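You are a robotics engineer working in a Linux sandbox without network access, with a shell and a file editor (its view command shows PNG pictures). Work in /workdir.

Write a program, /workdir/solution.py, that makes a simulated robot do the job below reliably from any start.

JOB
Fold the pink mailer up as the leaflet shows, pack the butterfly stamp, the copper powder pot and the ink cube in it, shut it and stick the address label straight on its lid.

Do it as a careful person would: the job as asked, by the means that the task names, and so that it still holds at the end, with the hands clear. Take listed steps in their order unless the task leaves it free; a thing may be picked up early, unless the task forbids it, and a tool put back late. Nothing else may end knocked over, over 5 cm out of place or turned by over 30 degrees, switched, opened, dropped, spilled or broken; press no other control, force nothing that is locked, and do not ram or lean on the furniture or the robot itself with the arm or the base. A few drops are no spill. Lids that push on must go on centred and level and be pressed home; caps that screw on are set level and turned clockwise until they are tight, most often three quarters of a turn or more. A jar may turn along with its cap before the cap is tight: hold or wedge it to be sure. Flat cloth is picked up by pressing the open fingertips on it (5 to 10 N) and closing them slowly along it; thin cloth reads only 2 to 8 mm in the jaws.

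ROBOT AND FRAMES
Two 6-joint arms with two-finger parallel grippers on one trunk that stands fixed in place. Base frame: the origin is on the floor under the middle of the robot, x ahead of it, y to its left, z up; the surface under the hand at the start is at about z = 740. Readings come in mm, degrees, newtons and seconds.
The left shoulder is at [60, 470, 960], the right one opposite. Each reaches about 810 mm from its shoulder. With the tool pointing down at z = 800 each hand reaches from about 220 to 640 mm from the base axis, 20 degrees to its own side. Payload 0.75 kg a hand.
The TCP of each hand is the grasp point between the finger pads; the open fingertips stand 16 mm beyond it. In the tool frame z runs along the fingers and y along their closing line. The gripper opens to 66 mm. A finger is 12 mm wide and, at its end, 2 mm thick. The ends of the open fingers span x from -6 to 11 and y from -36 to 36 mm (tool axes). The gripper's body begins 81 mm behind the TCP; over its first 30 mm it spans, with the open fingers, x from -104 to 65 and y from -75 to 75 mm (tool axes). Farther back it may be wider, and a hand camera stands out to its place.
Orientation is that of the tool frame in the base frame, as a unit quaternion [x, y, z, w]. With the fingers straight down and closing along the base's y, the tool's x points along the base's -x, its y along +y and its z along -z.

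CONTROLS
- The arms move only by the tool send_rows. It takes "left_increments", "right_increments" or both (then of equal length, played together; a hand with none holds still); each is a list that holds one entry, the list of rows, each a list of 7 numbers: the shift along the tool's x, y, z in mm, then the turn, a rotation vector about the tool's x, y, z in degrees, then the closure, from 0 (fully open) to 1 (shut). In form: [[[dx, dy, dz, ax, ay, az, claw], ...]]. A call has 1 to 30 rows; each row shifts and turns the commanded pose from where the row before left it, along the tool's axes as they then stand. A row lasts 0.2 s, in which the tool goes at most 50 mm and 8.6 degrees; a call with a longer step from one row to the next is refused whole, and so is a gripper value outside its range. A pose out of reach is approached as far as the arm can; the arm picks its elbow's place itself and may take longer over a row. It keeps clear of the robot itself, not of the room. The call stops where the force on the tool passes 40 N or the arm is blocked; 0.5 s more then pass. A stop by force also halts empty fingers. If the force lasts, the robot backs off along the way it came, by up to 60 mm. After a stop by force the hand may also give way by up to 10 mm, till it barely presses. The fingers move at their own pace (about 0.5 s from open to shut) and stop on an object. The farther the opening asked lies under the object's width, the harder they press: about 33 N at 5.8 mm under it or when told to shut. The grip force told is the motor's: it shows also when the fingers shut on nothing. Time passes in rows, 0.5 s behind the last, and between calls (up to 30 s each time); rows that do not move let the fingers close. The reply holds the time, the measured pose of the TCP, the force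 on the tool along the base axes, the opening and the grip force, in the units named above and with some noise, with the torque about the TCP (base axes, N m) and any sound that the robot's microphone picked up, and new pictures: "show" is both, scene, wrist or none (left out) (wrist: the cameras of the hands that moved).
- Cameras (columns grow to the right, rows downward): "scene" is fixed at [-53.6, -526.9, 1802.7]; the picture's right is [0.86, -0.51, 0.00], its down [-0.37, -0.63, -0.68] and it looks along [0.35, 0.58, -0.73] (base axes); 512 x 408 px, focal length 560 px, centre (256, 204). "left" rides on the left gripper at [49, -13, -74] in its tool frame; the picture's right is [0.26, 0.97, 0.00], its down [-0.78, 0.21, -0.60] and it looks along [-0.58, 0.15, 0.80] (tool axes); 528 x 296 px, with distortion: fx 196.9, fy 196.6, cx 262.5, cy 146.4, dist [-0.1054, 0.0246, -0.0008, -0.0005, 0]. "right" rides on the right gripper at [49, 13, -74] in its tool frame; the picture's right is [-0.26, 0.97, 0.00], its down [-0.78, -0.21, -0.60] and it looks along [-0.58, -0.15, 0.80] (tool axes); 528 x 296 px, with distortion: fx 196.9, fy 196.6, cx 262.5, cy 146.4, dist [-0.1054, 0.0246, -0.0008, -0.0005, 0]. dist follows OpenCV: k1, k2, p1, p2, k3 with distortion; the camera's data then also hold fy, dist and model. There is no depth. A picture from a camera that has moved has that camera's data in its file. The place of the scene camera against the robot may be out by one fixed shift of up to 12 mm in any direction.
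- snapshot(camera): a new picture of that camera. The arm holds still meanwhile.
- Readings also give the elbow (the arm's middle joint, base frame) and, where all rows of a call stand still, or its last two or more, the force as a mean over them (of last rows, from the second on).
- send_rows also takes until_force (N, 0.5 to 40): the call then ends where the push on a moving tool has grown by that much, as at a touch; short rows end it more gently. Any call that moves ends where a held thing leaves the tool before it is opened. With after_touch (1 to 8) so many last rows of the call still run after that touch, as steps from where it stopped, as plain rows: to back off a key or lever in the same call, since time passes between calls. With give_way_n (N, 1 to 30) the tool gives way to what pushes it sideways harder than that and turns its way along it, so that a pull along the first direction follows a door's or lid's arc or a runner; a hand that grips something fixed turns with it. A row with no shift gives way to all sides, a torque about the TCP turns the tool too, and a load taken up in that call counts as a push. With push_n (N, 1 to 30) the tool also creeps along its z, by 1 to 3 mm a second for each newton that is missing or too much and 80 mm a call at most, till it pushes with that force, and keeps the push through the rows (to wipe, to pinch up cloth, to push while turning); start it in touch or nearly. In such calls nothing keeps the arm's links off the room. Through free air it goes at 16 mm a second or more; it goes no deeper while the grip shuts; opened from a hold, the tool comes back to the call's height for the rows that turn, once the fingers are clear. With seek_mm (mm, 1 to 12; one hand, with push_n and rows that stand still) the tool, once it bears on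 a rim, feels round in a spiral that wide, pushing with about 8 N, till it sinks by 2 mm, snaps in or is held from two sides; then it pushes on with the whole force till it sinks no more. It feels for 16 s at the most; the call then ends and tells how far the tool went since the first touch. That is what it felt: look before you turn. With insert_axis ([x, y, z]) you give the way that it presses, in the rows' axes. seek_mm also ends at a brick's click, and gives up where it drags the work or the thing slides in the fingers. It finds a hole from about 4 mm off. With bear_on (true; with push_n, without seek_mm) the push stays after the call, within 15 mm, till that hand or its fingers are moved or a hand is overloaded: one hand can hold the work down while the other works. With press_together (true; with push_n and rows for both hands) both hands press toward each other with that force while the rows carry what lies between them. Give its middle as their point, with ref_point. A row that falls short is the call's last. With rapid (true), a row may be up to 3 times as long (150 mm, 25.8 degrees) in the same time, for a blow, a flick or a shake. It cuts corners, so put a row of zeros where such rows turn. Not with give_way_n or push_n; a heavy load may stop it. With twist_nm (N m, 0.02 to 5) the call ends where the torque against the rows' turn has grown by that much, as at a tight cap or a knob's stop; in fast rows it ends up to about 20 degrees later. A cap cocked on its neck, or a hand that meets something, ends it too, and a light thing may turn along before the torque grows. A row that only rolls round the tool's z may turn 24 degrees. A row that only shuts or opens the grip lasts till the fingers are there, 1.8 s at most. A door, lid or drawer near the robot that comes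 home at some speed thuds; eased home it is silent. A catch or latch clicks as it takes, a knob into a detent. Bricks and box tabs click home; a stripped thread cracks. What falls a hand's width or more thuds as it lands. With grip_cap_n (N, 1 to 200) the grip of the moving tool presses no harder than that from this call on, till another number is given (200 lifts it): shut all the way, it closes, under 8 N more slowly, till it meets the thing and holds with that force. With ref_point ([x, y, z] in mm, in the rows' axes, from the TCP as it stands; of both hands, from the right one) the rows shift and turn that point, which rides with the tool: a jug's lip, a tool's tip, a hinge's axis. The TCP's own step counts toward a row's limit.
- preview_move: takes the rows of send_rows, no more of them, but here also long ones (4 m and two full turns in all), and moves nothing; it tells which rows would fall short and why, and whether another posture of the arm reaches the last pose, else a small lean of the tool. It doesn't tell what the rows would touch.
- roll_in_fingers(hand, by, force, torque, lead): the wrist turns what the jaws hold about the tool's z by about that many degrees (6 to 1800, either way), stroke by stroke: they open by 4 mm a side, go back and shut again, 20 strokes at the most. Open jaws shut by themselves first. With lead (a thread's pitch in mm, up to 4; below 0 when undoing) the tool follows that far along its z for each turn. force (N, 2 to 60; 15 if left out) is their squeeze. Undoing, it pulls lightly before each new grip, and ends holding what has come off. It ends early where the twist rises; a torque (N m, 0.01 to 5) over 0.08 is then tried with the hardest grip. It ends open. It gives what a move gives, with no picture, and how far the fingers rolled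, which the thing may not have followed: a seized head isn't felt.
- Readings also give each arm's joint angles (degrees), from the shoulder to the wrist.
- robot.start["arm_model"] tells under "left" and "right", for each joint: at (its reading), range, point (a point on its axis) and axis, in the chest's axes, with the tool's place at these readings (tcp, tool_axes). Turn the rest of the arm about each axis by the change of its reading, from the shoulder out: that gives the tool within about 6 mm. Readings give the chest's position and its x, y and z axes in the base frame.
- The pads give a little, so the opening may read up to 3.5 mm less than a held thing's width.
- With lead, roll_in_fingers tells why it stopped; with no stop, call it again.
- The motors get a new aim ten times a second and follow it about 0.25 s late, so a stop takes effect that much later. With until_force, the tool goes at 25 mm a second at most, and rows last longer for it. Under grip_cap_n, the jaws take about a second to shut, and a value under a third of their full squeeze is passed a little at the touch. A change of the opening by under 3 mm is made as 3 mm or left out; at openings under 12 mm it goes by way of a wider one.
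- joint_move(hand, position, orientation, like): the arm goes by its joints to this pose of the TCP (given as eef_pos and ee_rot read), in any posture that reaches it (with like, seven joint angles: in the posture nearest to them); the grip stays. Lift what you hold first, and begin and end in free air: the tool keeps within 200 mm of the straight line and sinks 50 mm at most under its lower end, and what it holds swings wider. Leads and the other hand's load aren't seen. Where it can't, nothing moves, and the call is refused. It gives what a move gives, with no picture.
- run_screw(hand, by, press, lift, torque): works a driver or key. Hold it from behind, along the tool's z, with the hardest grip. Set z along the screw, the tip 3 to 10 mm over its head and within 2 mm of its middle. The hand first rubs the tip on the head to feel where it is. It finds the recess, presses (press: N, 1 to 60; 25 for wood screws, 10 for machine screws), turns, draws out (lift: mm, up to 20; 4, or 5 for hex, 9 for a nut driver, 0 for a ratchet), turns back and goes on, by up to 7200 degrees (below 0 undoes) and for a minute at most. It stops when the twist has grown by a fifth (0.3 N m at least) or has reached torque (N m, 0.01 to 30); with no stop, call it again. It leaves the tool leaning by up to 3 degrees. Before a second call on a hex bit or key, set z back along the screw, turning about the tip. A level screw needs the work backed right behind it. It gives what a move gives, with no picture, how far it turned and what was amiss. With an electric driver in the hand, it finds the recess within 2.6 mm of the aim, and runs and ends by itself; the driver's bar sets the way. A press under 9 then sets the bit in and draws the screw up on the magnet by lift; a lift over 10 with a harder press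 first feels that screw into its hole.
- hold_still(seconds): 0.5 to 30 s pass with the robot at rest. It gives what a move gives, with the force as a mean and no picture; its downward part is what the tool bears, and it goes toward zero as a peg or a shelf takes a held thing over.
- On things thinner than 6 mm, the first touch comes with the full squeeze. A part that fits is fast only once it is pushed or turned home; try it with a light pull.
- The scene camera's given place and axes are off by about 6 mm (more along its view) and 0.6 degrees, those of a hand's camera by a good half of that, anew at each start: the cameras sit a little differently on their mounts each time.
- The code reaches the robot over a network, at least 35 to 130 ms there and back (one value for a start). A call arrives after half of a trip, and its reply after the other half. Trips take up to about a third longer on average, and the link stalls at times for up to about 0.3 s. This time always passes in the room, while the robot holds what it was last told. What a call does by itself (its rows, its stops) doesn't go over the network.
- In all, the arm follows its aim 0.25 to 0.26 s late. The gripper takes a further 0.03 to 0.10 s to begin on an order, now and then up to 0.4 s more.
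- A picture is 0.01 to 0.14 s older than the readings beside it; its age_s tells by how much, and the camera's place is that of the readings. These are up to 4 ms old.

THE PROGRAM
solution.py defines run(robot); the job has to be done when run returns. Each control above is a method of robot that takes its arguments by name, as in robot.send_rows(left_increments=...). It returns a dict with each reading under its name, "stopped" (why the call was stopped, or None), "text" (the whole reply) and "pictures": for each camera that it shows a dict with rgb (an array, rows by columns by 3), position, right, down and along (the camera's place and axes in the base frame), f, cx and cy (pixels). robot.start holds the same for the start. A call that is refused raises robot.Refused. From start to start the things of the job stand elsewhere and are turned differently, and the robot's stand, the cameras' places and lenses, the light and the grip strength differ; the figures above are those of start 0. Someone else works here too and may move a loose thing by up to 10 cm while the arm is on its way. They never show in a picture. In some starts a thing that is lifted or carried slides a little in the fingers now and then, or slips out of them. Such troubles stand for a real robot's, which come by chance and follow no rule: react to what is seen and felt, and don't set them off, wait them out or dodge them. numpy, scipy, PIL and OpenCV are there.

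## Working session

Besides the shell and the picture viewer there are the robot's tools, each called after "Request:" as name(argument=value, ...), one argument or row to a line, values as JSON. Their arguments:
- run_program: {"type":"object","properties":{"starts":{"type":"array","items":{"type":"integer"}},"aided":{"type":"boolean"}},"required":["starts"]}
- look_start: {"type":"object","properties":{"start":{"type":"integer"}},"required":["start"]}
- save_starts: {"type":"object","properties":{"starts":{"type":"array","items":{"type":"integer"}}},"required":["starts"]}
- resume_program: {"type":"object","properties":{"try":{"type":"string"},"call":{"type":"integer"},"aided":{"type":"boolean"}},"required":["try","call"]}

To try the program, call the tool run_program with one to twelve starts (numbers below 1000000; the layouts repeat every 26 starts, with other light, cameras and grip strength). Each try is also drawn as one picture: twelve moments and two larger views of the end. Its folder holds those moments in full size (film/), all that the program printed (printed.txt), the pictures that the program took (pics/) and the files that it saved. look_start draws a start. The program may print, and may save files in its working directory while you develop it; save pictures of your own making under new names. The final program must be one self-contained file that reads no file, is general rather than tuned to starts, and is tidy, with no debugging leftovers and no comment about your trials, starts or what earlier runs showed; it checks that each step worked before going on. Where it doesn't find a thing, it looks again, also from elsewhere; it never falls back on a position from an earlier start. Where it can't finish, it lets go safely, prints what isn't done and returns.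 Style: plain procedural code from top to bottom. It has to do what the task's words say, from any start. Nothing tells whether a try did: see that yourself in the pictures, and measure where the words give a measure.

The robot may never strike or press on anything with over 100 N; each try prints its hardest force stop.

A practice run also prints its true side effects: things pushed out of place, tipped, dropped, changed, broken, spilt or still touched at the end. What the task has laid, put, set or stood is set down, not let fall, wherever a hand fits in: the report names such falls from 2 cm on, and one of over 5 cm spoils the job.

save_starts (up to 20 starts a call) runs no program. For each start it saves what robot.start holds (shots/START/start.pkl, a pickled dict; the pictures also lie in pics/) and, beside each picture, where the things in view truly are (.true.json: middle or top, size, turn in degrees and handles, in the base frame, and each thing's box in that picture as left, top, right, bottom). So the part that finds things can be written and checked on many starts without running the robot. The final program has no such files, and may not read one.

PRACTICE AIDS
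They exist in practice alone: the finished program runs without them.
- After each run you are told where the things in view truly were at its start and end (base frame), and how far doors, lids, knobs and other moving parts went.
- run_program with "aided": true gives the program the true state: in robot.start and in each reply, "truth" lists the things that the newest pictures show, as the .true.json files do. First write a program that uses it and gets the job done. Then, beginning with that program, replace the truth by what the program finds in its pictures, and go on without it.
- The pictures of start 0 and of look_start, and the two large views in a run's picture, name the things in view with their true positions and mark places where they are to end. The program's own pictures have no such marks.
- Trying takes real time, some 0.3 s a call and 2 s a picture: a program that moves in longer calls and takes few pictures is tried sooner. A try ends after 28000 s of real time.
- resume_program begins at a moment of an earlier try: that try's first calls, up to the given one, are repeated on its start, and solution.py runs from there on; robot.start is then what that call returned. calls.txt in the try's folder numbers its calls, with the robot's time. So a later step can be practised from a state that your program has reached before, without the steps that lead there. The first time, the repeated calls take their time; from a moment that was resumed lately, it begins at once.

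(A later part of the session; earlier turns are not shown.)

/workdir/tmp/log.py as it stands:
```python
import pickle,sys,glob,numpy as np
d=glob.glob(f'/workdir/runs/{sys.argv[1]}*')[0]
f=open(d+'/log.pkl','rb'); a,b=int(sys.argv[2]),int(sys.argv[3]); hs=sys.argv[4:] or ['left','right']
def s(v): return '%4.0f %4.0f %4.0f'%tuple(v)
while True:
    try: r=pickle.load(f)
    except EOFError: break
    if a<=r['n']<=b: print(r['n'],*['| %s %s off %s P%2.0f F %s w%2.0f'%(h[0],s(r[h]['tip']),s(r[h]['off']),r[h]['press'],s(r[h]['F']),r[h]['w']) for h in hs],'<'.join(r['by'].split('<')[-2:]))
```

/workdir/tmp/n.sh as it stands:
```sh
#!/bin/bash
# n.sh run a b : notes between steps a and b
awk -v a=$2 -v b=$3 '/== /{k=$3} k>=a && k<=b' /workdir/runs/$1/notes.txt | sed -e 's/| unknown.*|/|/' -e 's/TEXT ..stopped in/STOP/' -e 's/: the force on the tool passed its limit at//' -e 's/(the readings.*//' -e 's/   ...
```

```bash
cd /workdir
tmp/n.sh 065_start19 7 10 150; echo; tmp/n.sh 065_start14 7 12 150; echo; tmp/n.sh 065_start16 10 18 130 | grep -v probe
```

```text
 191 == 7 fold the front wall
 201 [396 113 -88] B=36 F=44 Rbe=92 Lbe=90 | moved [ 0 -1 0] | fold_front_wall:1137
 214 [396 113 -88] B=36 Lbe=90 F=82 Rbe=92 Lfe=-10 | moved [0 0 0] | fold_front_wall:1144
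 214 == 8 fold the right front ear
 225 [397 112 -88] F=81 B=36 Lfe=-10 Lbe=90 Rfe=-10 Rbe=92 | moved [ 1 -1 0] | fold_front_ear:1153
 238 [397 112 -88] F=75 Rfe=86 B=36 Lfe=-10 Lbe=90 Rbe=92 | moved [0 0 0] | fold_front_ear:1160
 238 == 9 fold the left front ear
 251 [395 94 -87] F=75 Rfe=86 B=34 Rbe=92 Lfe=-10 Lbe=90 | moved [-0.2 -1.3 1.1] | fold_front_ear:1153
 264 [395 93 -87] F=75 Rfe=86 Lfe=89 B=34 Rbe=92 Lbe=90 | moved [ 0 -1 0] | fold_front_ear:1160
 264 == 10 set the front wall upright
 273 [395 94 -87] B=34 F=75 Rfe=86 Rbe=92 Lfe=89 Lbe=90 | moved [-0 1 0] | right_front_wall:1169
 281 [395 94 -87] B=34 F=82 Rfe=86 Rbe=92 Lfe=89 Lbe=90 | moved [0 0 0] | right_front_wall:1174
 291 [395 94 -87] B=34 F=82 Rfe=86 Rbe=92 Lfe=89 Lbe=90 | moved [0 0 0] | right_front_wall:1169
 300 [395 93 -87] B=34 F=82 Rfe=86 Rbe=92 Lfe=89 Lbe=90 | moved [ 0 -1 0] | right_front_wall:1174
 308 [396 94 -87] B=34 F=82 Rfe=86 Rbe=92 Lfe=89 Lbe=90 | moved [1 1 0] | right_front_wall:1169
 318 [396 94 -88] B=34 F=82 Rfe=86 Rbe=92 Lfe=89 Lbe=90 | moved [ 0 0 -0.5] | right_front_wall:1174

 186 == 7 fold the front wall
 195 [392 -6 -84] B=36 Lbe=90 F=45 Rbe=91 | moved [0 0 0] | fold_front_wall:1137
 206 [393 -5 -84] B=36 Lbe=90 F=89 Rbe=91 Lfe=-36 Rfe=-36 | moved [1 1 0] | fold_front_wall:1144
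 206 == 8 fold the right front ear
 217 [392 -4 -84] F=84 B=36 Lfe=-36 Lbe=90 Rfe=-36 Rbe=91 | moved [-1 1 0] | fold_front_ear:1153
 229 [391 -3 -84] F=80 Rfe=88 B=36 Lfe=-36 Lbe=90 Rbe=91 | moved [-1 1 0] | fold_front_ear:1160
 229 == 9 fold the left front ear
 242 [402 -3 -83] F=80 Rfe=88 B=36 Rbe=91 Lfe=-36 Lbe=90 | moved [-2.9 1.7 0.7] | fold_front_ear:1153
 254 [401 -4 -83] F=80 Rfe=88 Lfe=86 B=36 Rbe=91 Lbe=90 | moved [-1 -1 0] | fold_front_ear:1160
 254 == 10 set the front wall upright
 263 [402 -4 -83] F=80 B=36 Rfe=88 Rbe=91 Lfe=86 Lbe=90 | moved [1 0 0] | right_front_wall:1169
 271 [402 -4 -83] F=86 B=36 Rfe=88 Rbe=91 Lfe=86 Lbe=90 | moved [0 0 0] | right_front_wall:1174
 271 == 11 crease the right side
 284 [401 -4 -83] Lfe=86 Rfe=88 Lbe=90 F=86 | moved [-1 -0 0] | crease_side:1217
 292 [403 -2 -81] Lbe=88 Lfe=86 B=82 F=86 Rbe=91 | moved [2 2 2.2] | crease_side:1217
 298 probe heeled [1 1 1] Lbe=87 Lout=5 Lfe=86 Rfe=88 B=81 T=5 | l off [-4 -1 -4] w1.8 r off [ 3 3 -0] w66.0 
 302 probe up [-2 3 -2] Lbe=91 Rin=5 Lfe=86 Rtop=6 Rfe=88 Rout=83 B=82 | l off [-5 0 -3] w1.8 r off [1 4 3] w66.0 
 304 probe 70 [-3 3 -2] Lbe=91 Rin=12 Rtop=72 Lfe=86 Rfe=90 Rout=90 F=86 Rbe=91 | l off [-5 0 -3] w1.8 r off [-2 4 7] w41.7 
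 307 probe 118 [-4 5 -1] Lbe=91 Rin=45 Rtop=89 Rout=90 Rfe=90 Lfe=87 Rbe=89 F=89 | l off [-4 5 1] w1.8 r off [-4 4 9] w9.9 
 312 [399 3 -81] Lbe=90 Lfe=87 B=84 F=89 Rbe=88 | moved [-4 5 -0.4] | crease_side:1233
 312 == 12 roll the right side over
 316 [397 4 -80] Lbe=88 Lfe=86 B=70 F=89 Rbe=88 | moved [-2 1 1.6] | roll_side:1240
 320 probe over [ 0 0 -0] Lbe=89 Rtop=68 Rin=30 Rout=85 Rfe=89 Lfe=86 Rbe=89 | l off [-3 3 -0] w1.8 r off [-1 -0 1] w49.2 
 323 probe curl [-3 2 2] Lbe=88 Rin=67 Rout=89 Rfe=89 Rtop=90 Rbe=90 Lfe=86 | l off [-3 2 1] w1.8 r off [-2 -1 4] w28.5 
 326 probe pinch [-3 3 1] Lbe=89 Rin=107 Rout=90 Rfe=90 Rtop=73 Rbe=90 Lfe=86 | l off [-4 2 1] w1.8 r off [ 2 -2 0] w8.7 
 330 probe pushed [-4 3 1] Lbe=89 Rin=106 Rout=90 Rfe=90 Rtop=75 Rbe=90 Lfe=86 | l off [-4 2 1] w1.8 r off [ 0 -1 -1] w8.7 
 334 probe free [-4 3 1] Lbe=90 Rtop=75 Lfe=86 Rin=104 Rfe=89 Rout=90 Rbe=89 | l off [-4 2 1] w1.8 r off [-2 -2 -1] w32.7 
 344 [393 7 -79] Lbe=89 Lfe=86 B=84 F=87 Rin=103 Rbe=89 Rtop=76 | moved [-4 3 0.7] | roll_side:1280
 348 [390 8 -78] Lbe=89 Lout=2 Lfe=86 B=82 F=87 Rin=103 Rbe=90 T=10 | moved [-2.8 1.8 1 ] | roll_side:1240
 353 probe over [-0 3 -0] Lbe=90 Rfe=89 Rtop=76 Rin=103 Rout=90 Lout=2 Lfe=86 Rbe=90 F=87 T=11 | l off [-5 3 -1] w1.8 r off [ 0 -1 -4] w50.1 
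 356 probe curl [-1 3 2] Lbe=88 Rin=103 Rout=90 Rfe=89 Rtop=76 Rbe=89 Lfe=86 F=87 | l off [-4 3 1] w1.8 r off [-3 1 3] w29.7 
 359 probe pinch [-2 4 1] Lbe=90 Rout=90 Rin=102 Rfe=89 Rtop=78 Rbe=89 Lfe=86 B=85 | l off [-5 3 0] w1.8 r off [ 0 0 -0] w8.4 
 363 probe pushed [-3 4 1] Lbe=89 Rout=90 Rin=102 Rfe=90 Rtop=79 Rbe=90 Lfe=86 B=86 | l off [-5 3 0] w1.8 r off [-0 -0 -2] w8.4 
 367 probe free [-2 4 2] Lbe=89 Rtop=78 Lfe=86 Rin=101 Rout=90 Rfe=89 Rbe=89 | l off [-5 2 0] w1.8 r off [-2 0 0] w33.3 
 376 [390 13 -76] Lbe=88 Lfe=86 B=86 F=83 Rin=100 Rbe=89 | moved [-0.2 4.2 2.3] | roll_side:1280
 380 [387 14 -75] Lbe=89 Lout=2 Lfe=86 B=82 F=83 Rin=100 Rbe=89 T=9 | moved [-2.6 1.8 0.8] | roll_side:1240
 384 probe over [1 3 0] Lbe=91 Rfe=89 Rtop=78 Rin=101 Rout=90 Lout=2 Lfe=86 Rbe=90 F=83 T=9 | l off [-5 4 -1] w1.8 r off [-1 -4 -6] w49.5 
 387 probe curl [-0 4 2] Lbe=89 Rin=101 Rout=90 Rfe=89 Rtop=78 Rbe=89 Lfe=86 F=82 | l off [-4 3 -0] w1.8 r off [-1 -1 2] w29.7 
 390 probe pinch [-1 5 1] Lbe=90 Rout=90 Rin=102 Rfe=90 Rtop=78 Rbe=89 Lfe=86 B=87 | l off [-5 3 -0] w1.8 r off [-0 0 0] w8.4 
 394 probe pushed [-1 5 1] Lbe=89 Rout=90 Rin=102 Rfe=90 Rtop=78 Rbe=89 Lfe=86 B=87 | l off [-5 3 -0] w1.8 r off [ 0 -1 -1] w8.4 
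 398 probe free [-1 5 1] Lbe=89 Rtop=76 Lfe=86 Rin=103 Rfe=90 Rout=90 Rbe=89 | l off [-6 3 -0] w1.8 r off [-1 -1 -1] w33.3 
 407 [386 20 -74] Lbe=89 Lfe=86 B=88 F=82 Rin=103 Rbe=89 | moved [-1.4 5.2 1 ] | roll_side:1280
 411 [385 21 -73] Lbe=89 Lout=2 Lfe=86 B=82 F=82 Rin=103 Rbe=89 T=8 | moved [-1.5 1.8 1.1] | roll_side:1240
 415 probe over [-0 4 -0] Lbe=91 Rtop=76 Rfe=89 Rin=103 Rout=90 Lout=2 Lfe=86 Rbe=90 F=82 T=8 | l off [-6 4 -1] w1.8 r off [-3 -4 -6] w49.8 
 418 probe curl [-1 4 1] Lbe=90 Rin=103 Rout=90 Rfe=89 Rtop=76 Rbe=89 Lfe=86 F=83 | l off [-4 4 -1] w1.8 r off [-4 -2 2] w30.3 
 421 probe pinch [-2 4 0] Lbe=90 Rout=90 Rin=105 Rfe=90 Rtop=76 Rbe=90 Lfe=87 B=88 | l off [-4 4 -1] w1.8 r off [ 0 -2 0] w8.7 
 425 probe pushed [-3 4 0] Lbe=91 Rout=90 Rin=104 Rfe=90 Rtop=76 Rbe=90 Lfe=87 B=88 | l off [-4 4 -1] w1.8 r off [-0 -1 -2] w8.7 
 429 probe free [-3 4 0] Lbe=91 Rtop=75 Lfe=87 Rin=104 Rfe=90 Rout=90 Rbe=90 | l off [-4 4 -1] w1.8 r off [-3 -2 -1] w32.7 
 439 [384 27 -72] Lbe=90 Lfe=86 B=89 F=82 Rin=103 Rbe=89 | moved [-0.5 5.1 0.8] | roll_side:1280

 263 == 10 set the front wall upright
 273 [395 10 -93] B=36 F=80 Rfe=89 Lfe=88 Lbe=90 | moved [-1 1 -0.5] | right_front_wall:1169
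 281 [396 10 -93] F=90 B=36 Rfe=89 Lfe=88 Lbe=90 | moved [1 0 0] | right_front_wall:1174
 281 == 11 crease the right side
 295 [365 -5 -92] Rfe=89 Lfe=88 Rbe=92 F=89 Lbe=90 | moved [5 0.4 0.7] | crease_side:1217
 303 [363 -5 -92] Lbe=90 B=81 F=89 Lfe=88 | moved [-2 -0 -0] | crease_side:1217
 323 [360 -2 -94] Lbe=92 B=92 F=90 Rin=23 | moved [-3 3 -1.8] | crease_side:1233
 323 == 12 roll the right side over
 327 [359 -2 -94] Lbe=89 Lfe=88 B=79 F=90 Rin=23 | moved [-1 -0 0] | roll_side:1240
 349 TEXT ['heard: click']
 361 [357 -3 -95] Rtop=80 Lfe=88 Rout=90 Rin=99 Lbe=91 Rfe=89 | moved [-2 -1 -1.1] | roll_side:1280
 361 == 13 crease the left side
 372 [334 -60 -95] Rfe=89 Rin=100 Rout=90 Rtop=81 F=89 B=90 Lfe=88 Lbe=91 | moved [-0.9 0.3 -0 ] | crease_side:1217
 391 [334 -61 -95] Rfe=90 Rin=99 Rout=90 Rtop=81 F=89 B=90 Lfe=88 Lin=15 | moved [ 0 -1 0.4] | crease_side:1233
 391 == 14 roll the left side over
 394 [334 -61 -95] Rfe=90 Rin=99 Rout=90 Rtop=81 F=89 B=90 Lfe=88 Lin=15 | moved [0 0 0] | roll_side:1240
 409 TEXT ['heard: click']
 421 [335 -61 -95] Rfe=90 Rin=99 Rout=90 Rtop=82 F=89 B=90 Lin=85 Ltop=94 Lout=90 | moved [ 1 0 -0.4] | roll_side:1280
 421 == 15 place the tray
 431 [395 -4 -95] Rtop=82 Ltop=94 Rout=90 Rin=98 Lout=90 Lin=85 Rfe=89 | moved [0 1.4 0 ] | place_tray:1293
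 431 == 16 pack the butterfly stamp
 438 spot butterfly stamp (array([482.8, 143.5, 764 ]), np.float64(-167.92075900516173)) tilt 0 moved [-85 4.9 0 ] in box [-154.2 
 443 spot butterfly stamp (array([482.8, 143.5, 764 ]), np.float64(-167.92075900516173)) tilt 0 moved [0 0 0] in box [-154.2 74.6 
 455 [ 424 -9 -117] Ltop=94 Lout=90 Lin=85 Rtop=82 F=89 Rout=90 Rin=98 | moved [ 29 -5 -22.4] | pack:1305
 466 spot butterfly stamp (array([411.1, -33.6, 767 ]), np.float64(153.07924099483827)) tilt 0 moved [-0.1 -0.2 0.2] in box [28.2 
 467 == 17 pack the copper powder pot
 475 spot copper powder pot (array([321.7, 280.3, 776 ]), np.float64(96.07924099483827)) tilt 0 moved [0 0 0] in box [-209.3 -223.
 487 [ 424 -9 -117] Ltop=94 Lout=90 Lin=85 Rtop=82 F=89 Rout=90 Rfe=89 | moved [0 0 0] | pack:1305
 498 spot copper powder pot (array([459 , 10.5, 779 ]), np.float64(16.079240994838273)) tilt 0 moved [ 0.2 -0.1 0.2] in box [-33 2
 499 == 18 pack the ink cube
 508 [ 425 -7 -118] Rtop=82 Ltop=94 Lfe=89 Rout=90 F=89 Lout=90 Lin=85 | moved [ 1 2 -0.6] | 
 511 [ 425 -7 -118] Rtop=82 Ltop=94 Lfe=89 Rout=90 F=89 Lout=90 | moved [0 0 0] | 
 514 [ 425 -7 -118] Rtop=82 Ltop=94 Rout=90 Lfe=89 F=89 Lout=90 | moved [0 0 0] | 
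 517 [ 425 -7 -118] Rtop=82 Ltop=94 Rout=90 Lfe=89 F=89 Lout=90 | moved [0 0 0] | 
```

```bash
cd /workdir && for s in 19 14; do python3 tmp/log.py 065_start$s $([ $s = 19 ] && echo 204 210 || echo 198 203) | cut -c1-170; done; tmp/n.sh 065_start2 7 7 150; tmp/n.sh 065_start0 12 21 140 | grep -v spot | cut -c1-150
```

```text
204 | l  -11   34    4 off   -0    1    2 P20 F    2    2   23 w 0 | r   13 -109   18 off   -1   -1   -2 P 0 F  -10    4   -4 w 0 descend<fold_front_wall:1138
205 | l  -11   34    4 off   -0    1    2 P20 F    0    3   23 w 0 | r   13 -107   20 off   -1    1   -0 P 0 F   -7    1   -5 w 0 descend<fold_front_wall:1138
206 | l  -11   34    4 off   -0    1    2 P20 F    0    4   22 w 0 | r    3  -16   29 off  -11   -4   27 P 0 F    7   -8   11 w 0 glide<fold_front_wall:1139
207 | l  -11   34    4 off   -0    1    2 P20 F   -0    4   20 w 0 | r    1  -12   28 off  -13   -1   26 P 0 F   21  -16   18 w 0 glide<fold_front_wall:1139
208 | l  -11   34    4 off   -0    1    2 P20 F    1    2   22 w 0 | r    1  -10   27 off  -13    1   25 P 8 F  -10    3   21 w 0 glide<fold_front_wall:1141
209 | l  -11   34    4 off   -0    1    2 P20 F    1    1   25 w 0 | r   16  -47   67 off    2    5    1 P 0 F  -16   11   -5 w 0 glide<fold_front_wall:1142
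210 | l  -11   34    4 off   -0    1    2 P20 F   -0    2   25 w 0 | r   16  -48   89 off    2    3   -1 P 0 F    2   -1   -6 w 0 look<fold_front_wall:1144
198 | l  -10   33    5 off    0   -0    2 P20 F    4    3   22 w 0 | r    1  -23   26 off  -13  -12   24 P 0 F   11  -19   20 w 0 glide<fold_front_wall:1139
199 | l  -10   33    5 off   -0    0    2 P20 F    3    4   25 w 0 | r    1  -20   21 off  -13   -9   19 P 0 F   14  -22   24 w 0 glide<fold_front_wall:1139
200 | l  -10   33    5 off   -0    0    2 P20 F    5    6   25 w 0 | r    1  -19   18 off  -13   -7   16 P 8 F    4  -13   24 w 0 glide<fold_front_wall:1141
201 | l  -10   33    5 off   -0    0    2 P20 F    3    4   27 w 0 | r   15  -54   60 off    1   -2   -6 P 0 F   -7    9   -4 w 0 glide<fold_front_wall:1142
202 | l  -10   33    5 off   -0    0    2 P20 F    3    4   27 w 0 | r   14  -55   84 off   -0   -3   -6 P 0 F    0   -1   -7 w 0 look<fold_front_wall:1144
203 | l  -10   33    5 off   -0    0    2 P20 F    4    4   27 w 0 | r  142  -96  200 off    2   -0    0 P 0 F   -8    8    0 w66 look<fold_front_wall:1144
 205 == 7 fold the front wall
 215 [401 109 -88] B=35 Lbe=90 Rbe=92 F=37 | moved [1 0 0] | fold_front_wall:1137
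 221 STOP row 2 (right hand) 40 N 
 230 [403 112 -90] B=35 Lbe=90 F=83 Rbe=92 Lfe=-16 Rfe=-16 | moved [ 2 3 -1.8] | 
 240 [404 110 -90] B=35 Lbe=90 F=83 Rbe=92 Lfe=-16 Rfe=-16 | moved [ 1 -2 0] | fold_front_wall:1137
 252 [404 111 -90] B=35 Lbe=90 F=85 Rbe=92 Lfe=-16 Rfe=-16 | moved [-0 1 0] | fold_front_wall:1144
 314 == 12 roll the right side over
 318 [367 127 -84] Lbe=89 Lfe=87 B=76 F=87 Rbe=89 | moved [-1 -0 0.5] | roll_side:1240
 324 probe over [ 0 0 -0] Lbe=89 Rtop=72 Rin=23 Rfe=89 Rout=87 Lfe=87 Rbe=90 B=76 | l off [-1 1 1] w1.9 r off [-2 -2 2] w50.3 
 327 probe curl [-0 1 1] Lbe=89 Rfe=90 Rin=55 Rout=89 Rtop=98 Rbe=89 Lfe=87 F=88 | l off [-2 1 1] w1.9 r off [-3 -6 7] w30.3 
 330 probe pinch [-1 3 1] Lbe=89 Rfe=90 Rin=108 Rout=90 Rtop=72 Rbe=90 Lfe=87 B=91 | l off [-3 1 1] w1.9 r off [ 3 -3 -0] w8.1 
 334 probe pushed [-1 3 1] Lbe=89 Rfe=90 Rin=105 Rout=90 Rtop=76 Rbe=90 Lfe=87 B=91 | l off [-3 1 1] w1.9 r off [ 0 -0 -0] w8.5 
 338 probe free [-1 3 0] Lbe=89 Rtop=77 Lfe=87 Rfe=89 Rin=102 Rout=90 Rbe=90 | l off [-3 1 1] w1.9 r off [ 4 -4 -6] w33.3 
 349 [366 130 -83] Lbe=89 Lfe=87 B=92 F=85 Rin=100 | moved [-1 3 0.2] | roll_side:1280
 353 [366 129 -83] Lbe=88 Lfe=87 B=82 F=85 Rin=100 T=4 | moved [-0.1 -0 0.4] | roll_side:1240
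 359 probe over [ 0 4 -1] Lbe=91 Rtop=79 Rin=100 Rfe=89 Rout=90 Lfe=87 Rbe=90 B=82 T=3 | l off [-3 2 0] w1.9 r off [0 1 1] w50.3 
 362 probe curl [ 0 4 -0] Rin=100 Lbe=90 Rout=90 Rfe=89 Rtop=79 Rbe=90 Lfe=87 B=92 | l off [-4 2 0] w1.9 r off [-0 1 5] w30.3 
 365 probe pinch [-1 4 -0] Lbe=90 Rout=90 Rin=101 Rfe=89 Rtop=79 Rbe=90 Lfe=87 B=92 | l off [-4 2 0] w1.9 r off [ 1 -1 1] w8.1 
 369 probe pushed [-2 4 -1] Lbe=90 Rout=90 Rin=100 Rfe=89 Rtop=80 Rbe=90 Lfe=87 B=92 | l off [-4 1 0] w1.9 r off [ 0 -1 -2] w8.9 
 370 TEXT ['heard: click']
 373 probe free [-2 4 -0] Lbe=90 Rtop=80 Lfe=87 Rin=99 Rout=90 Rfe=89 Rbe=90 | l off [-4 1 0] w1.9 r off [ 5 -1 -5] w32.6 CLICK
 390 [365 132 -83] Rtop=80 Lfe=87 Rout=90 Rin=99 Lbe=89 Rfe=89 | moved [-0.9 2 0.3] | roll_side:1280
 390 == 13 crease the left side
 399 [365 129 -83] Rfe=90 Rin=100 Rout=90 Rtop=81 F=89 B=90 Lfe=87 Lbe=89 | moved [ 0 -3 -0.3] | crease_side:1217
 406 probe heeled [ 1 -5 -1] Rfe=89 Rin=98 Rout=90 Rtop=82 Lfe=87 F=88 Lbe=89 T=4 | l off [-1 -3 -1] w65.9 r off [ 6 -2 -8] w8.1 
 410 probe up [ 1 -2 -1] Rfe=90 Rin=98 Rout=90 Rtop=83 Lin=4 Ltop=5 Lfe=88 Lout=75 Lbe=89 | l off [-13 -2 -9] w65.9 r off [ 5 -1 -8] w8.1 
 412 probe 70 [ 5 -6 -3] Rfe=90 Rin=98 Rout=90 Rtop=82 Ltop=3 Lfe=115 Lout=91 Lbe=115 | l off [-24 10 -1] w44.0 r off [ 9 0 -8] w8.1 
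 413 STOP row 4 (left hand) 56 N 
 422 [374 130 -84] Rfe=90 Rin=99 Rout=90 Rtop=81 F=88 B=89 Lfe=87 | moved [ 9 1 -0.7] | 
 425 [374 130 -84] Rfe=90 Rin=99 Rout=90 Rtop=81 F=88 B=89 Lfe=87 | moved [0 0 0] | crease_side:1217
 431 probe heeled [-2 -2 0] Rfe=89 Rout=90 Rin=99 Lin=13 Rtop=82 Ltop=6 Lout=32 Lfe=87 F=88 Lbe=91 | l off [-0 -2 -2] w65.9 r off [ 2 5 -9] 
 435 probe up [-2 2 -0] Rfe=90 Rin=98 Rout=90 Rtop=83 Lin=16 Ltop=10 Lfe=88 Lout=82 Lbe=91 | l off [-3 1 -3] w65.9 r off [ 1 5 -8] w8.1 
 437 probe 70 [-2 2 0] Rfe=90 Rin=98 Rout=90 Rtop=83 Lin=32 Ltop=75 Lfe=90 Lout=90 F=88 Lbe=91 | l off [-2 2 -2] w42.2 r off [ 1 5 -8] w8.1 
 439 probe 118 [-2 2 0] Rfe=90 Rin=98 Rout=90 Lin=49 Rtop=83 Ltop=88 Lfe=89 Lout=87 Lbe=89 F=88 | l off [2 1 2] w10.0 r off [ 1 5 -8] w8.1 
 444 [371 133 -84] Rfe=90 Rin=98 Rout=90 Rtop=83 F=88 B=89 Lin=24 | moved [-3 3 0] | crease_side:1233
 444 == 14 roll the left side over
 447 [371 133 -84] Rfe=90 Rin=98 Rout=90 Rtop=83 F=88 B=89 Lin=24 | moved [0 0 0] | roll_side:1240
 452 probe over [-0 0 -0] Rfe=90 Ltop=72 Rin=98 Rout=90 Rtop=83 Lin=32 Lout=84 Lfe=89 Lbe=89 | l off [-4 3 -2] w50.0 r off [-0 5 -8] w8.1 
 454 probe curl [-0 1 0] Lin=59 Rfe=90 Lout=89 Rin=98 Rout=90 Lfe=89 Ltop=98 Rtop=83 Lbe=89 F=88 | l off [-1 4 2] w30.0 r off [-1 5 -8] w8.1
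 457 probe pinch [-1 1 0] Lout=90 Lin=108 Rfe=90 Rin=98 Rout=90 Lfe=90 Ltop=73 Rtop=83 Lbe=90 F=88 | l off [-6 5 -1] w8.5 r off [-1 4 -8] w8
 461 probe pushed [-1 1 0] Lout=90 Lin=107 Rfe=90 Rin=98 Rout=90 Lfe=90 Ltop=73 Rtop=83 Lbe=90 F=87 | l off [-0 0 -0] w8.5 r off [-1 4 -8] w
 465 probe free [-1 1 -0] Rfe=90 Rin=98 Rout=90 Ltop=75 Rtop=83 Lin=104 Lout=90 Lfe=89 Lbe=90 | l off [-4 3 -1] w32.6 r off [-1 4 -8] w8.1 
 468 TEXT ['heard: click']
 475 [370 134 -84] Rfe=90 Rin=98 Rout=90 Rtop=83 F=87 B=89 Lin=91 | moved [-1 1 0] | roll_side:1280
 475 == 15 place the tray
 486 [372 42 -83] Ltop=88 Rtop=82 Lout=90 Lin=91 Rout=90 Rin=97 F=89 Rfe=89 | moved [-2.9 1.5 0.7] | place_tray:1293
 486 == 16 pack the butterfly stamp
 506 [372 42 -83] Ltop=88 Lout=90 Lin=91 Rtop=82 Rfe=89 Rout=90 Rin=97 | moved [0 0 0] | pack:1305
 517 == 17 pack the copper powder pot
 535 [372 42 -83] Ltop=88 Lout=90 Lin=91 Rtop=82 Rfe=89 F=89 Rout=90 | moved [ 0 0 -0] | pack:1305
 548 == 18 pack the ink cube
 569 [370 49 -85] Ltop=88 Lout=90 Lin=91 Rtop=82 F=89 Rfe=89 | moved [-2 7 -1.8] | pack:1305
 582 == 19 fold the flaps of the lid
 586 [368 49 -84] Ltop=88 Rtop=82 Lout=90 Lin=91 Rout=90 Rin=97 | moved [-2 -0 1.1] | fold_lid_flaps:1337
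 595 probe lid [4 1 0] B=89 Rtop=82 Rin=97 Rout=90 Ltop=88 F=89 | l off [0 2 4] w65.9 r off [1 3 2] w1.9 CLICK
 601 probe Lwing [4 2 1] Lwing=172 Ltop=88 Lin=91 Lout=90 B=90 Rtop=82 Rin=97 | l off [-2 -1 -3] w5.9 r off [0 1 2] w1.9 CLICK
 612 probe Rwing [8 0 3] Lwing=172 Rwing=172 Ltop=88 Rtop=82 Lin=91 Lout=90 Rin=97 Rout=90 | l off [-2 -0 -3] w5.9 r off [3 4 0] w7.0 CLICK
 619 probe tuck [8 0 2] Lwing=172 tuck=104 lid=4 Ltop=88 Rwing=101 Lin=91 Lout=90 B=90 Rtop=82 F=90 | l off [-1 -3 -4] w5.9 r off [-2 4 19] 
 627 [377 50 -81] Lwing=104 Ltop=88 Rwing=101 tuck=54 Rtop=82 Lout=90 Lin=91 Rout=90 Rin=97 | moved [9 1 2.9] | fold_lid_flaps:1353
 627 == 20 shut the lid
 633 [377 50 -80] Ltop=88 Lout=89 Lin=91 Lwing=104 B=90 F=90 tuck=54 Rwing=101 Rtop=82 | moved [0 0 0.7] | shut_lid:1374
 638 [377 50 -80] Ltop=88 Lout=89 Lin=91 Lwing=104 B=90 F=90 tuck=54 Rwing=101 Rtop=82 | moved [0 0 0] | 
 647 [377 50 -80] Ltop=88 Lout=89 Lin=91 Lwing=104 B=90 F=90 tuck=54 Rwing=101 Rin=97 | moved [0 0 0] | shut_lid:1374
 651 [377 50 -80] Ltop=88 Lout=89 Lin=91 Lwing=104 B=90 F=90 tuck=54 Rwing=101 Rin=97 | moved [0 0 0] | 
 659 [377 50 -80] Ltop=88 Lout=90 Lin=91 Lwing=104 B=90 F=90 tuck=54 Rwing=101 Rtop=82 | moved [0 0 0] | shut_lid:1374
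 663 [377 50 -80] Ltop=88 Lout=90 Lin=91 Lwing=104 B=90 F=90 tuck=54 Rwing=101 Rtop=82 | moved [0 0 0] | 
```

```bash
cd /workdir && tmp/n.sh 065_start16 1 1 200; tmp/n.sh 065_start2 10 12 140; for s in 5 15 2 8; do tmp/n.sh 065_start$s 20 21 150 | grep -v "==" | sed 's/[LR]\(out\|in\|top\)=[0-9]* *//g'; echo; done
```

```text
 40 == 1 clear a space for folding
 44 spot butterfly stamp (array([451.9, 138.5, 764 ]), np.float64(-154.92075900516173)) tilt 0 moved [0 0 0] in box [-235.2 162.7 24 ] -63.211231498758394
 57 spot butterfly stamp (array([567.9, 138.7, 764 ]), np.float64(-170.92075900516173)) tilt 0 moved [-1.6 -1.3 0 ] in box [-238.8 278.7 24 ] -79.2112314987584
 296 == 10 set the front wall upright
 306 [395 90 -89] B=35 F=77 Rfe=87 Rbe=92 Lfe=88 Lbe=90 | moved [ 0 -1 0] | right_front_wall:1169
 315 [395 90 -89] B=35 F=85 Rfe=87 Rbe=92 Lfe=88 Lbe=90 | moved [0 0 0] | right_front_wall:1174
 315 == 11 crease the right side
 328 [396 89 -89] Lfe=88 Rfe=87 Lbe=90 F=85 Rbe=92 | moved [ 1 -1 -0] | crease_side:1217
 338 [399 89 -87] Lbe=89 Lfe=88 B=82 F=85 Rbe=92 Rfe=87 | moved [3 0 1.8] | crease_side:1217
 344 probe heeled [1 2 1] Lbe=87 Lout=6 Lfe=88 Rfe=87 B=82 T=6 | l off [-4 -0 -2] w1.8 r off [0 1 1] w65.9 
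 348 probe up [-1 3 -1] Lbe=90 Rin=4 Rtop=5 Lfe=88 Rfe=88 Rout=83 Rbe=92 | l off [-4 1 -2] w1.8 r off [ 3 1 -3] w66.1 
 350 probe 70 [-1 3 -1] Lbe=90 Rin=15 Rtop=84 Lfe=88 Rfe=108 Rout=92 F=84 Rbe=102 | l off [-4 1 -2] w1.8 r off [0 2 3] w42.5 
 353 probe 118 [-1 3 -1] Lbe=91 Rin=39 Rtop=95 Rfe=92 Rout=90 Lfe=88 Rbe=92 F=85 | l off [-3 3 -1] w1.8 r off [-4 -0 8] w9.7 
 358 [398 92 -87] Lbe=90 Lfe=88 B=92 F=85 Rin=18 Rbe=92 | moved [-1 3 -0.7] | crease_side:1233
 358 == 12 roll the right side over
 362 [399 92 -87] Lbe=89 Lfe=88 B=78 F=85 Rbe=92 Rin=18 | moved [1 0 0.7] | roll_side:1240
 366 probe over [0 0 0] Lbe=90 Rtop=78 Rin=22 Rout=86 Rfe=89 Lfe=88 Rbe=92 B=78 | l off [-1 2 -1] w1.8 r off [-0 2 0] w49.1 
 369 probe curl [-0 1 0] Rin=60 Lbe=90 Rout=89 Rfe=90 Rtop=96 Rbe=89 Lfe=88 | l off [-2 2 -1] w1.8 r off [-2 3 4] w30.2 
 372 probe pinch [-0 2 0] Rout=90 Lbe=90 Rin=108 Rfe=90 Rtop=72 Rbe=90 Lfe=88 | l off [-3 2 -1] w1.8 r off [ 3 3 -2] w8.5 
 376 probe pushed [-0 2 0] Rout=90 Lbe=90 Rin=106 Rfe=90 Rtop=74 Rbe=90 Lfe=88 | l off [-3 2 -1] w1.8 r off [0 0 0] w8.5 
 380 probe free [1 2 1] Lbe=90 Rtop=75 Rin=104 Lfe=88 Rout=90 Rfe=90 Rbe=90 | l off [-4 2 -1] w1.8 r off [ 2 2 -2] w32.6 
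 384 TEXT ['heard: click']
 397 [400 93 -86] Rtop=90 Lfe=88 Rout=90 Rin=89 Lbe=90 Rfe=89 | moved [1 1 0.3] | roll_side:1280
 566 [393 11 -82] Lwing=104 Lfe=90 B=90 F=90 tuck=54 Rwing=93 | moved [ 0 0 -0] | shut_lid:1374
 573 probe lid80 [0 0 0] Lwing=103 tuck=54 lid=74 Lfe=90 F=90 Rwing=93 | l off [1 0 2] w0.0 r off [-1 -1 10] w0.0 CLICK
 577 STOP row 3 (right hand): the held thing left the tool; the commanded pose is now the measured one']
 580 probe vee [ 1 -0 0] tuck=106 Lwing=103 lid=74 F=90 Lfe=90 Rwing=93 | l off [2 0 2] w0.0 r off [-3 -9 7] w31.2 CLIC
 589 [394 11 -82] Lwing=103 Rwing=93 lid=92 F=89 B=91 tuck=88 | moved [ 1 -0 0.4] | shut_lid:1392
 592 [394 11 -82] Lwing=103 Rwing=93 lid=92 F=89 B=91 | moved None | stick_label:1424
 595 spot address label (array([ 442.7, -286.3, 815 ]), np.float64(-119.09474540320797)) tilt 0 moved [0 0 0] in box [300.9 7 75 ] -37.039249361339614
 627 [394 11 -82] Lwing=103 Rwing=93 lid=92 F=89 B=91 | moved None | stick_label:1438
 628 spot address label (array([401.1, -11.2, 794 ]), np.float64(-81.09474540320797)) tilt 3 moved [ 3.9 -0.2 -2 ] in box [22.8 3.9 54 ] 0.96075063866

 663 [403 6 -86] Lwing=104 B=90 F=90 tuck=58 Rwing=93 | moved [ 1 -1 -0.3] | shut_lid:1374
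 670 probe lid80 [0 0 0] Lwing=103 tuck=58 lid=74 F=90 Rwing=93 B=91 | l off [1 0 2] w0.0 r off [-4 2 10] w0.0 CLICK
 675 probe vee [ 1 -0 1] tuck=115 Lwing=103 lid=71 F=90 Rwing=93 B=90 | l off [0 0 2] w0.0 r off [-7 -3 11] w32.7 CLICK
 684 [404 6 -85] Lwing=103 Rwing=93 lid=91 F=89 B=91 tuck=88 | moved [ 1 -0 0.7] | shut_lid:1392
 687 [404 6 -85] Lwing=103 Rwing=93 lid=91 F=89 B=91 | moved None | stick_label:1424
 691 spot address label (array([ 347.1, -296.7, 815 ]), np.float64(-65.11893925928631)) tilt 0 moved [-1 -1 0] in box [296.8 -82.8 75 ] 19.88578835369
 727 [404 6 -85] Lwing=103 Rwing=93 lid=92 F=89 B=91 | moved None | stick_label:1438
 728 spot address label (array([408.7, -23.9, 794 ]), np.float64(-86.11893925928631)) tilt 3 moved [ 3 -8.1 -2 ] in box [30.3 2.3 54 ] -1.114211646307

 613 [398 6 -84] Lwing=104 Lfe=89 B=90 F=90 tuck=58 Rwing=102 | moved [ 0 0 -0] | shut_lid:1374
 618 probe lid80 [0 0 0] Lwing=103 tuck=58 lid=78 Lfe=89 F=90 Rwing=102 | l off [-0 -1 1] w0.0 r off [-1 2 6] w0.0 CLIC
 623 probe vee [1 1 0] tuck=117 Lwing=103 lid=77 F=90 Lfe=89 Rwing=102 | l off [-0 -1 1] w0.0 r off [-5 -2 5] w32.8 CLI
 632 [399 7 -83] Lwing=103 Rwing=102 lid=91 F=89 tuck=88 B=91 | moved [1 1 0.4] | shut_lid:1392
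 635 [399 7 -83] Lwing=103 Rwing=102 lid=91 F=89 B=91 tuck=88 | moved None | stick_label:1424
 640 spot address label (array([ 350.6, -283.2, 815 ]), np.float64(-89.61897264594737)) tilt 0 moved [0 0 0] in box [282.8 -81.4 75 ] -6.2721533967279
 675 [399 7 -83] Lwing=103 Rwing=102 lid=92 F=89 B=91 | moved None | stick_label:1438
 676 spot address label (array([406.8, -15.8, 794 ]), np.float64(-83.61897264594737)) tilt 3 moved [ 5.6 -1.1 -2 ] in box [23.7 5.4 54 ] -0.2721533967

 583 [404 3 -88] Lwing=104 B=90 F=90 tuck=59 Rwing=95 | moved [ 0 0 -0] | shut_lid:1374
 590 probe lid80 [-1 1 0] Lwing=103 tuck=59 lid=72 F=90 Rwing=95 B=91 | l off [-2 0 -0] w0.0 r off [-3 5 9] w0.0 CLICK
 595 probe vee [1 2 1] tuck=117 Lwing=103 lid=74 F=90 Rwing=95 B=86 | l off [-3 0 -0] w0.0 r off [-4 -0 9] w33.0 CLICK
 604 [405 5 -87] Lwing=103 Rwing=95 lid=91 F=89 B=91 tuck=88 | moved [1 2 1.1] | shut_lid:1392
 607 [405 5 -87] Lwing=103 Rwing=95 lid=91 F=89 B=91 | moved None | stick_label:1424
 612 spot address label (array([ 445.5, -303 , 815 ]), np.float64(-112.247829220937)) tilt 0 moved [0 0 0] in box [309.7 26.4 75 ] -24.88992418088941
 647 [405 5 -87] Lwing=103 Rwing=95 lid=92 F=89 B=91 | moved None | stick_label:1438
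 648 spot address label (array([411.7, -16.8, 794 ]), np.float64(-87.247829220937)) tilt 3 moved [ 5.9 -0.1 -2 ] in box [22.3 5.9 54 ] 0.1100758191105
```

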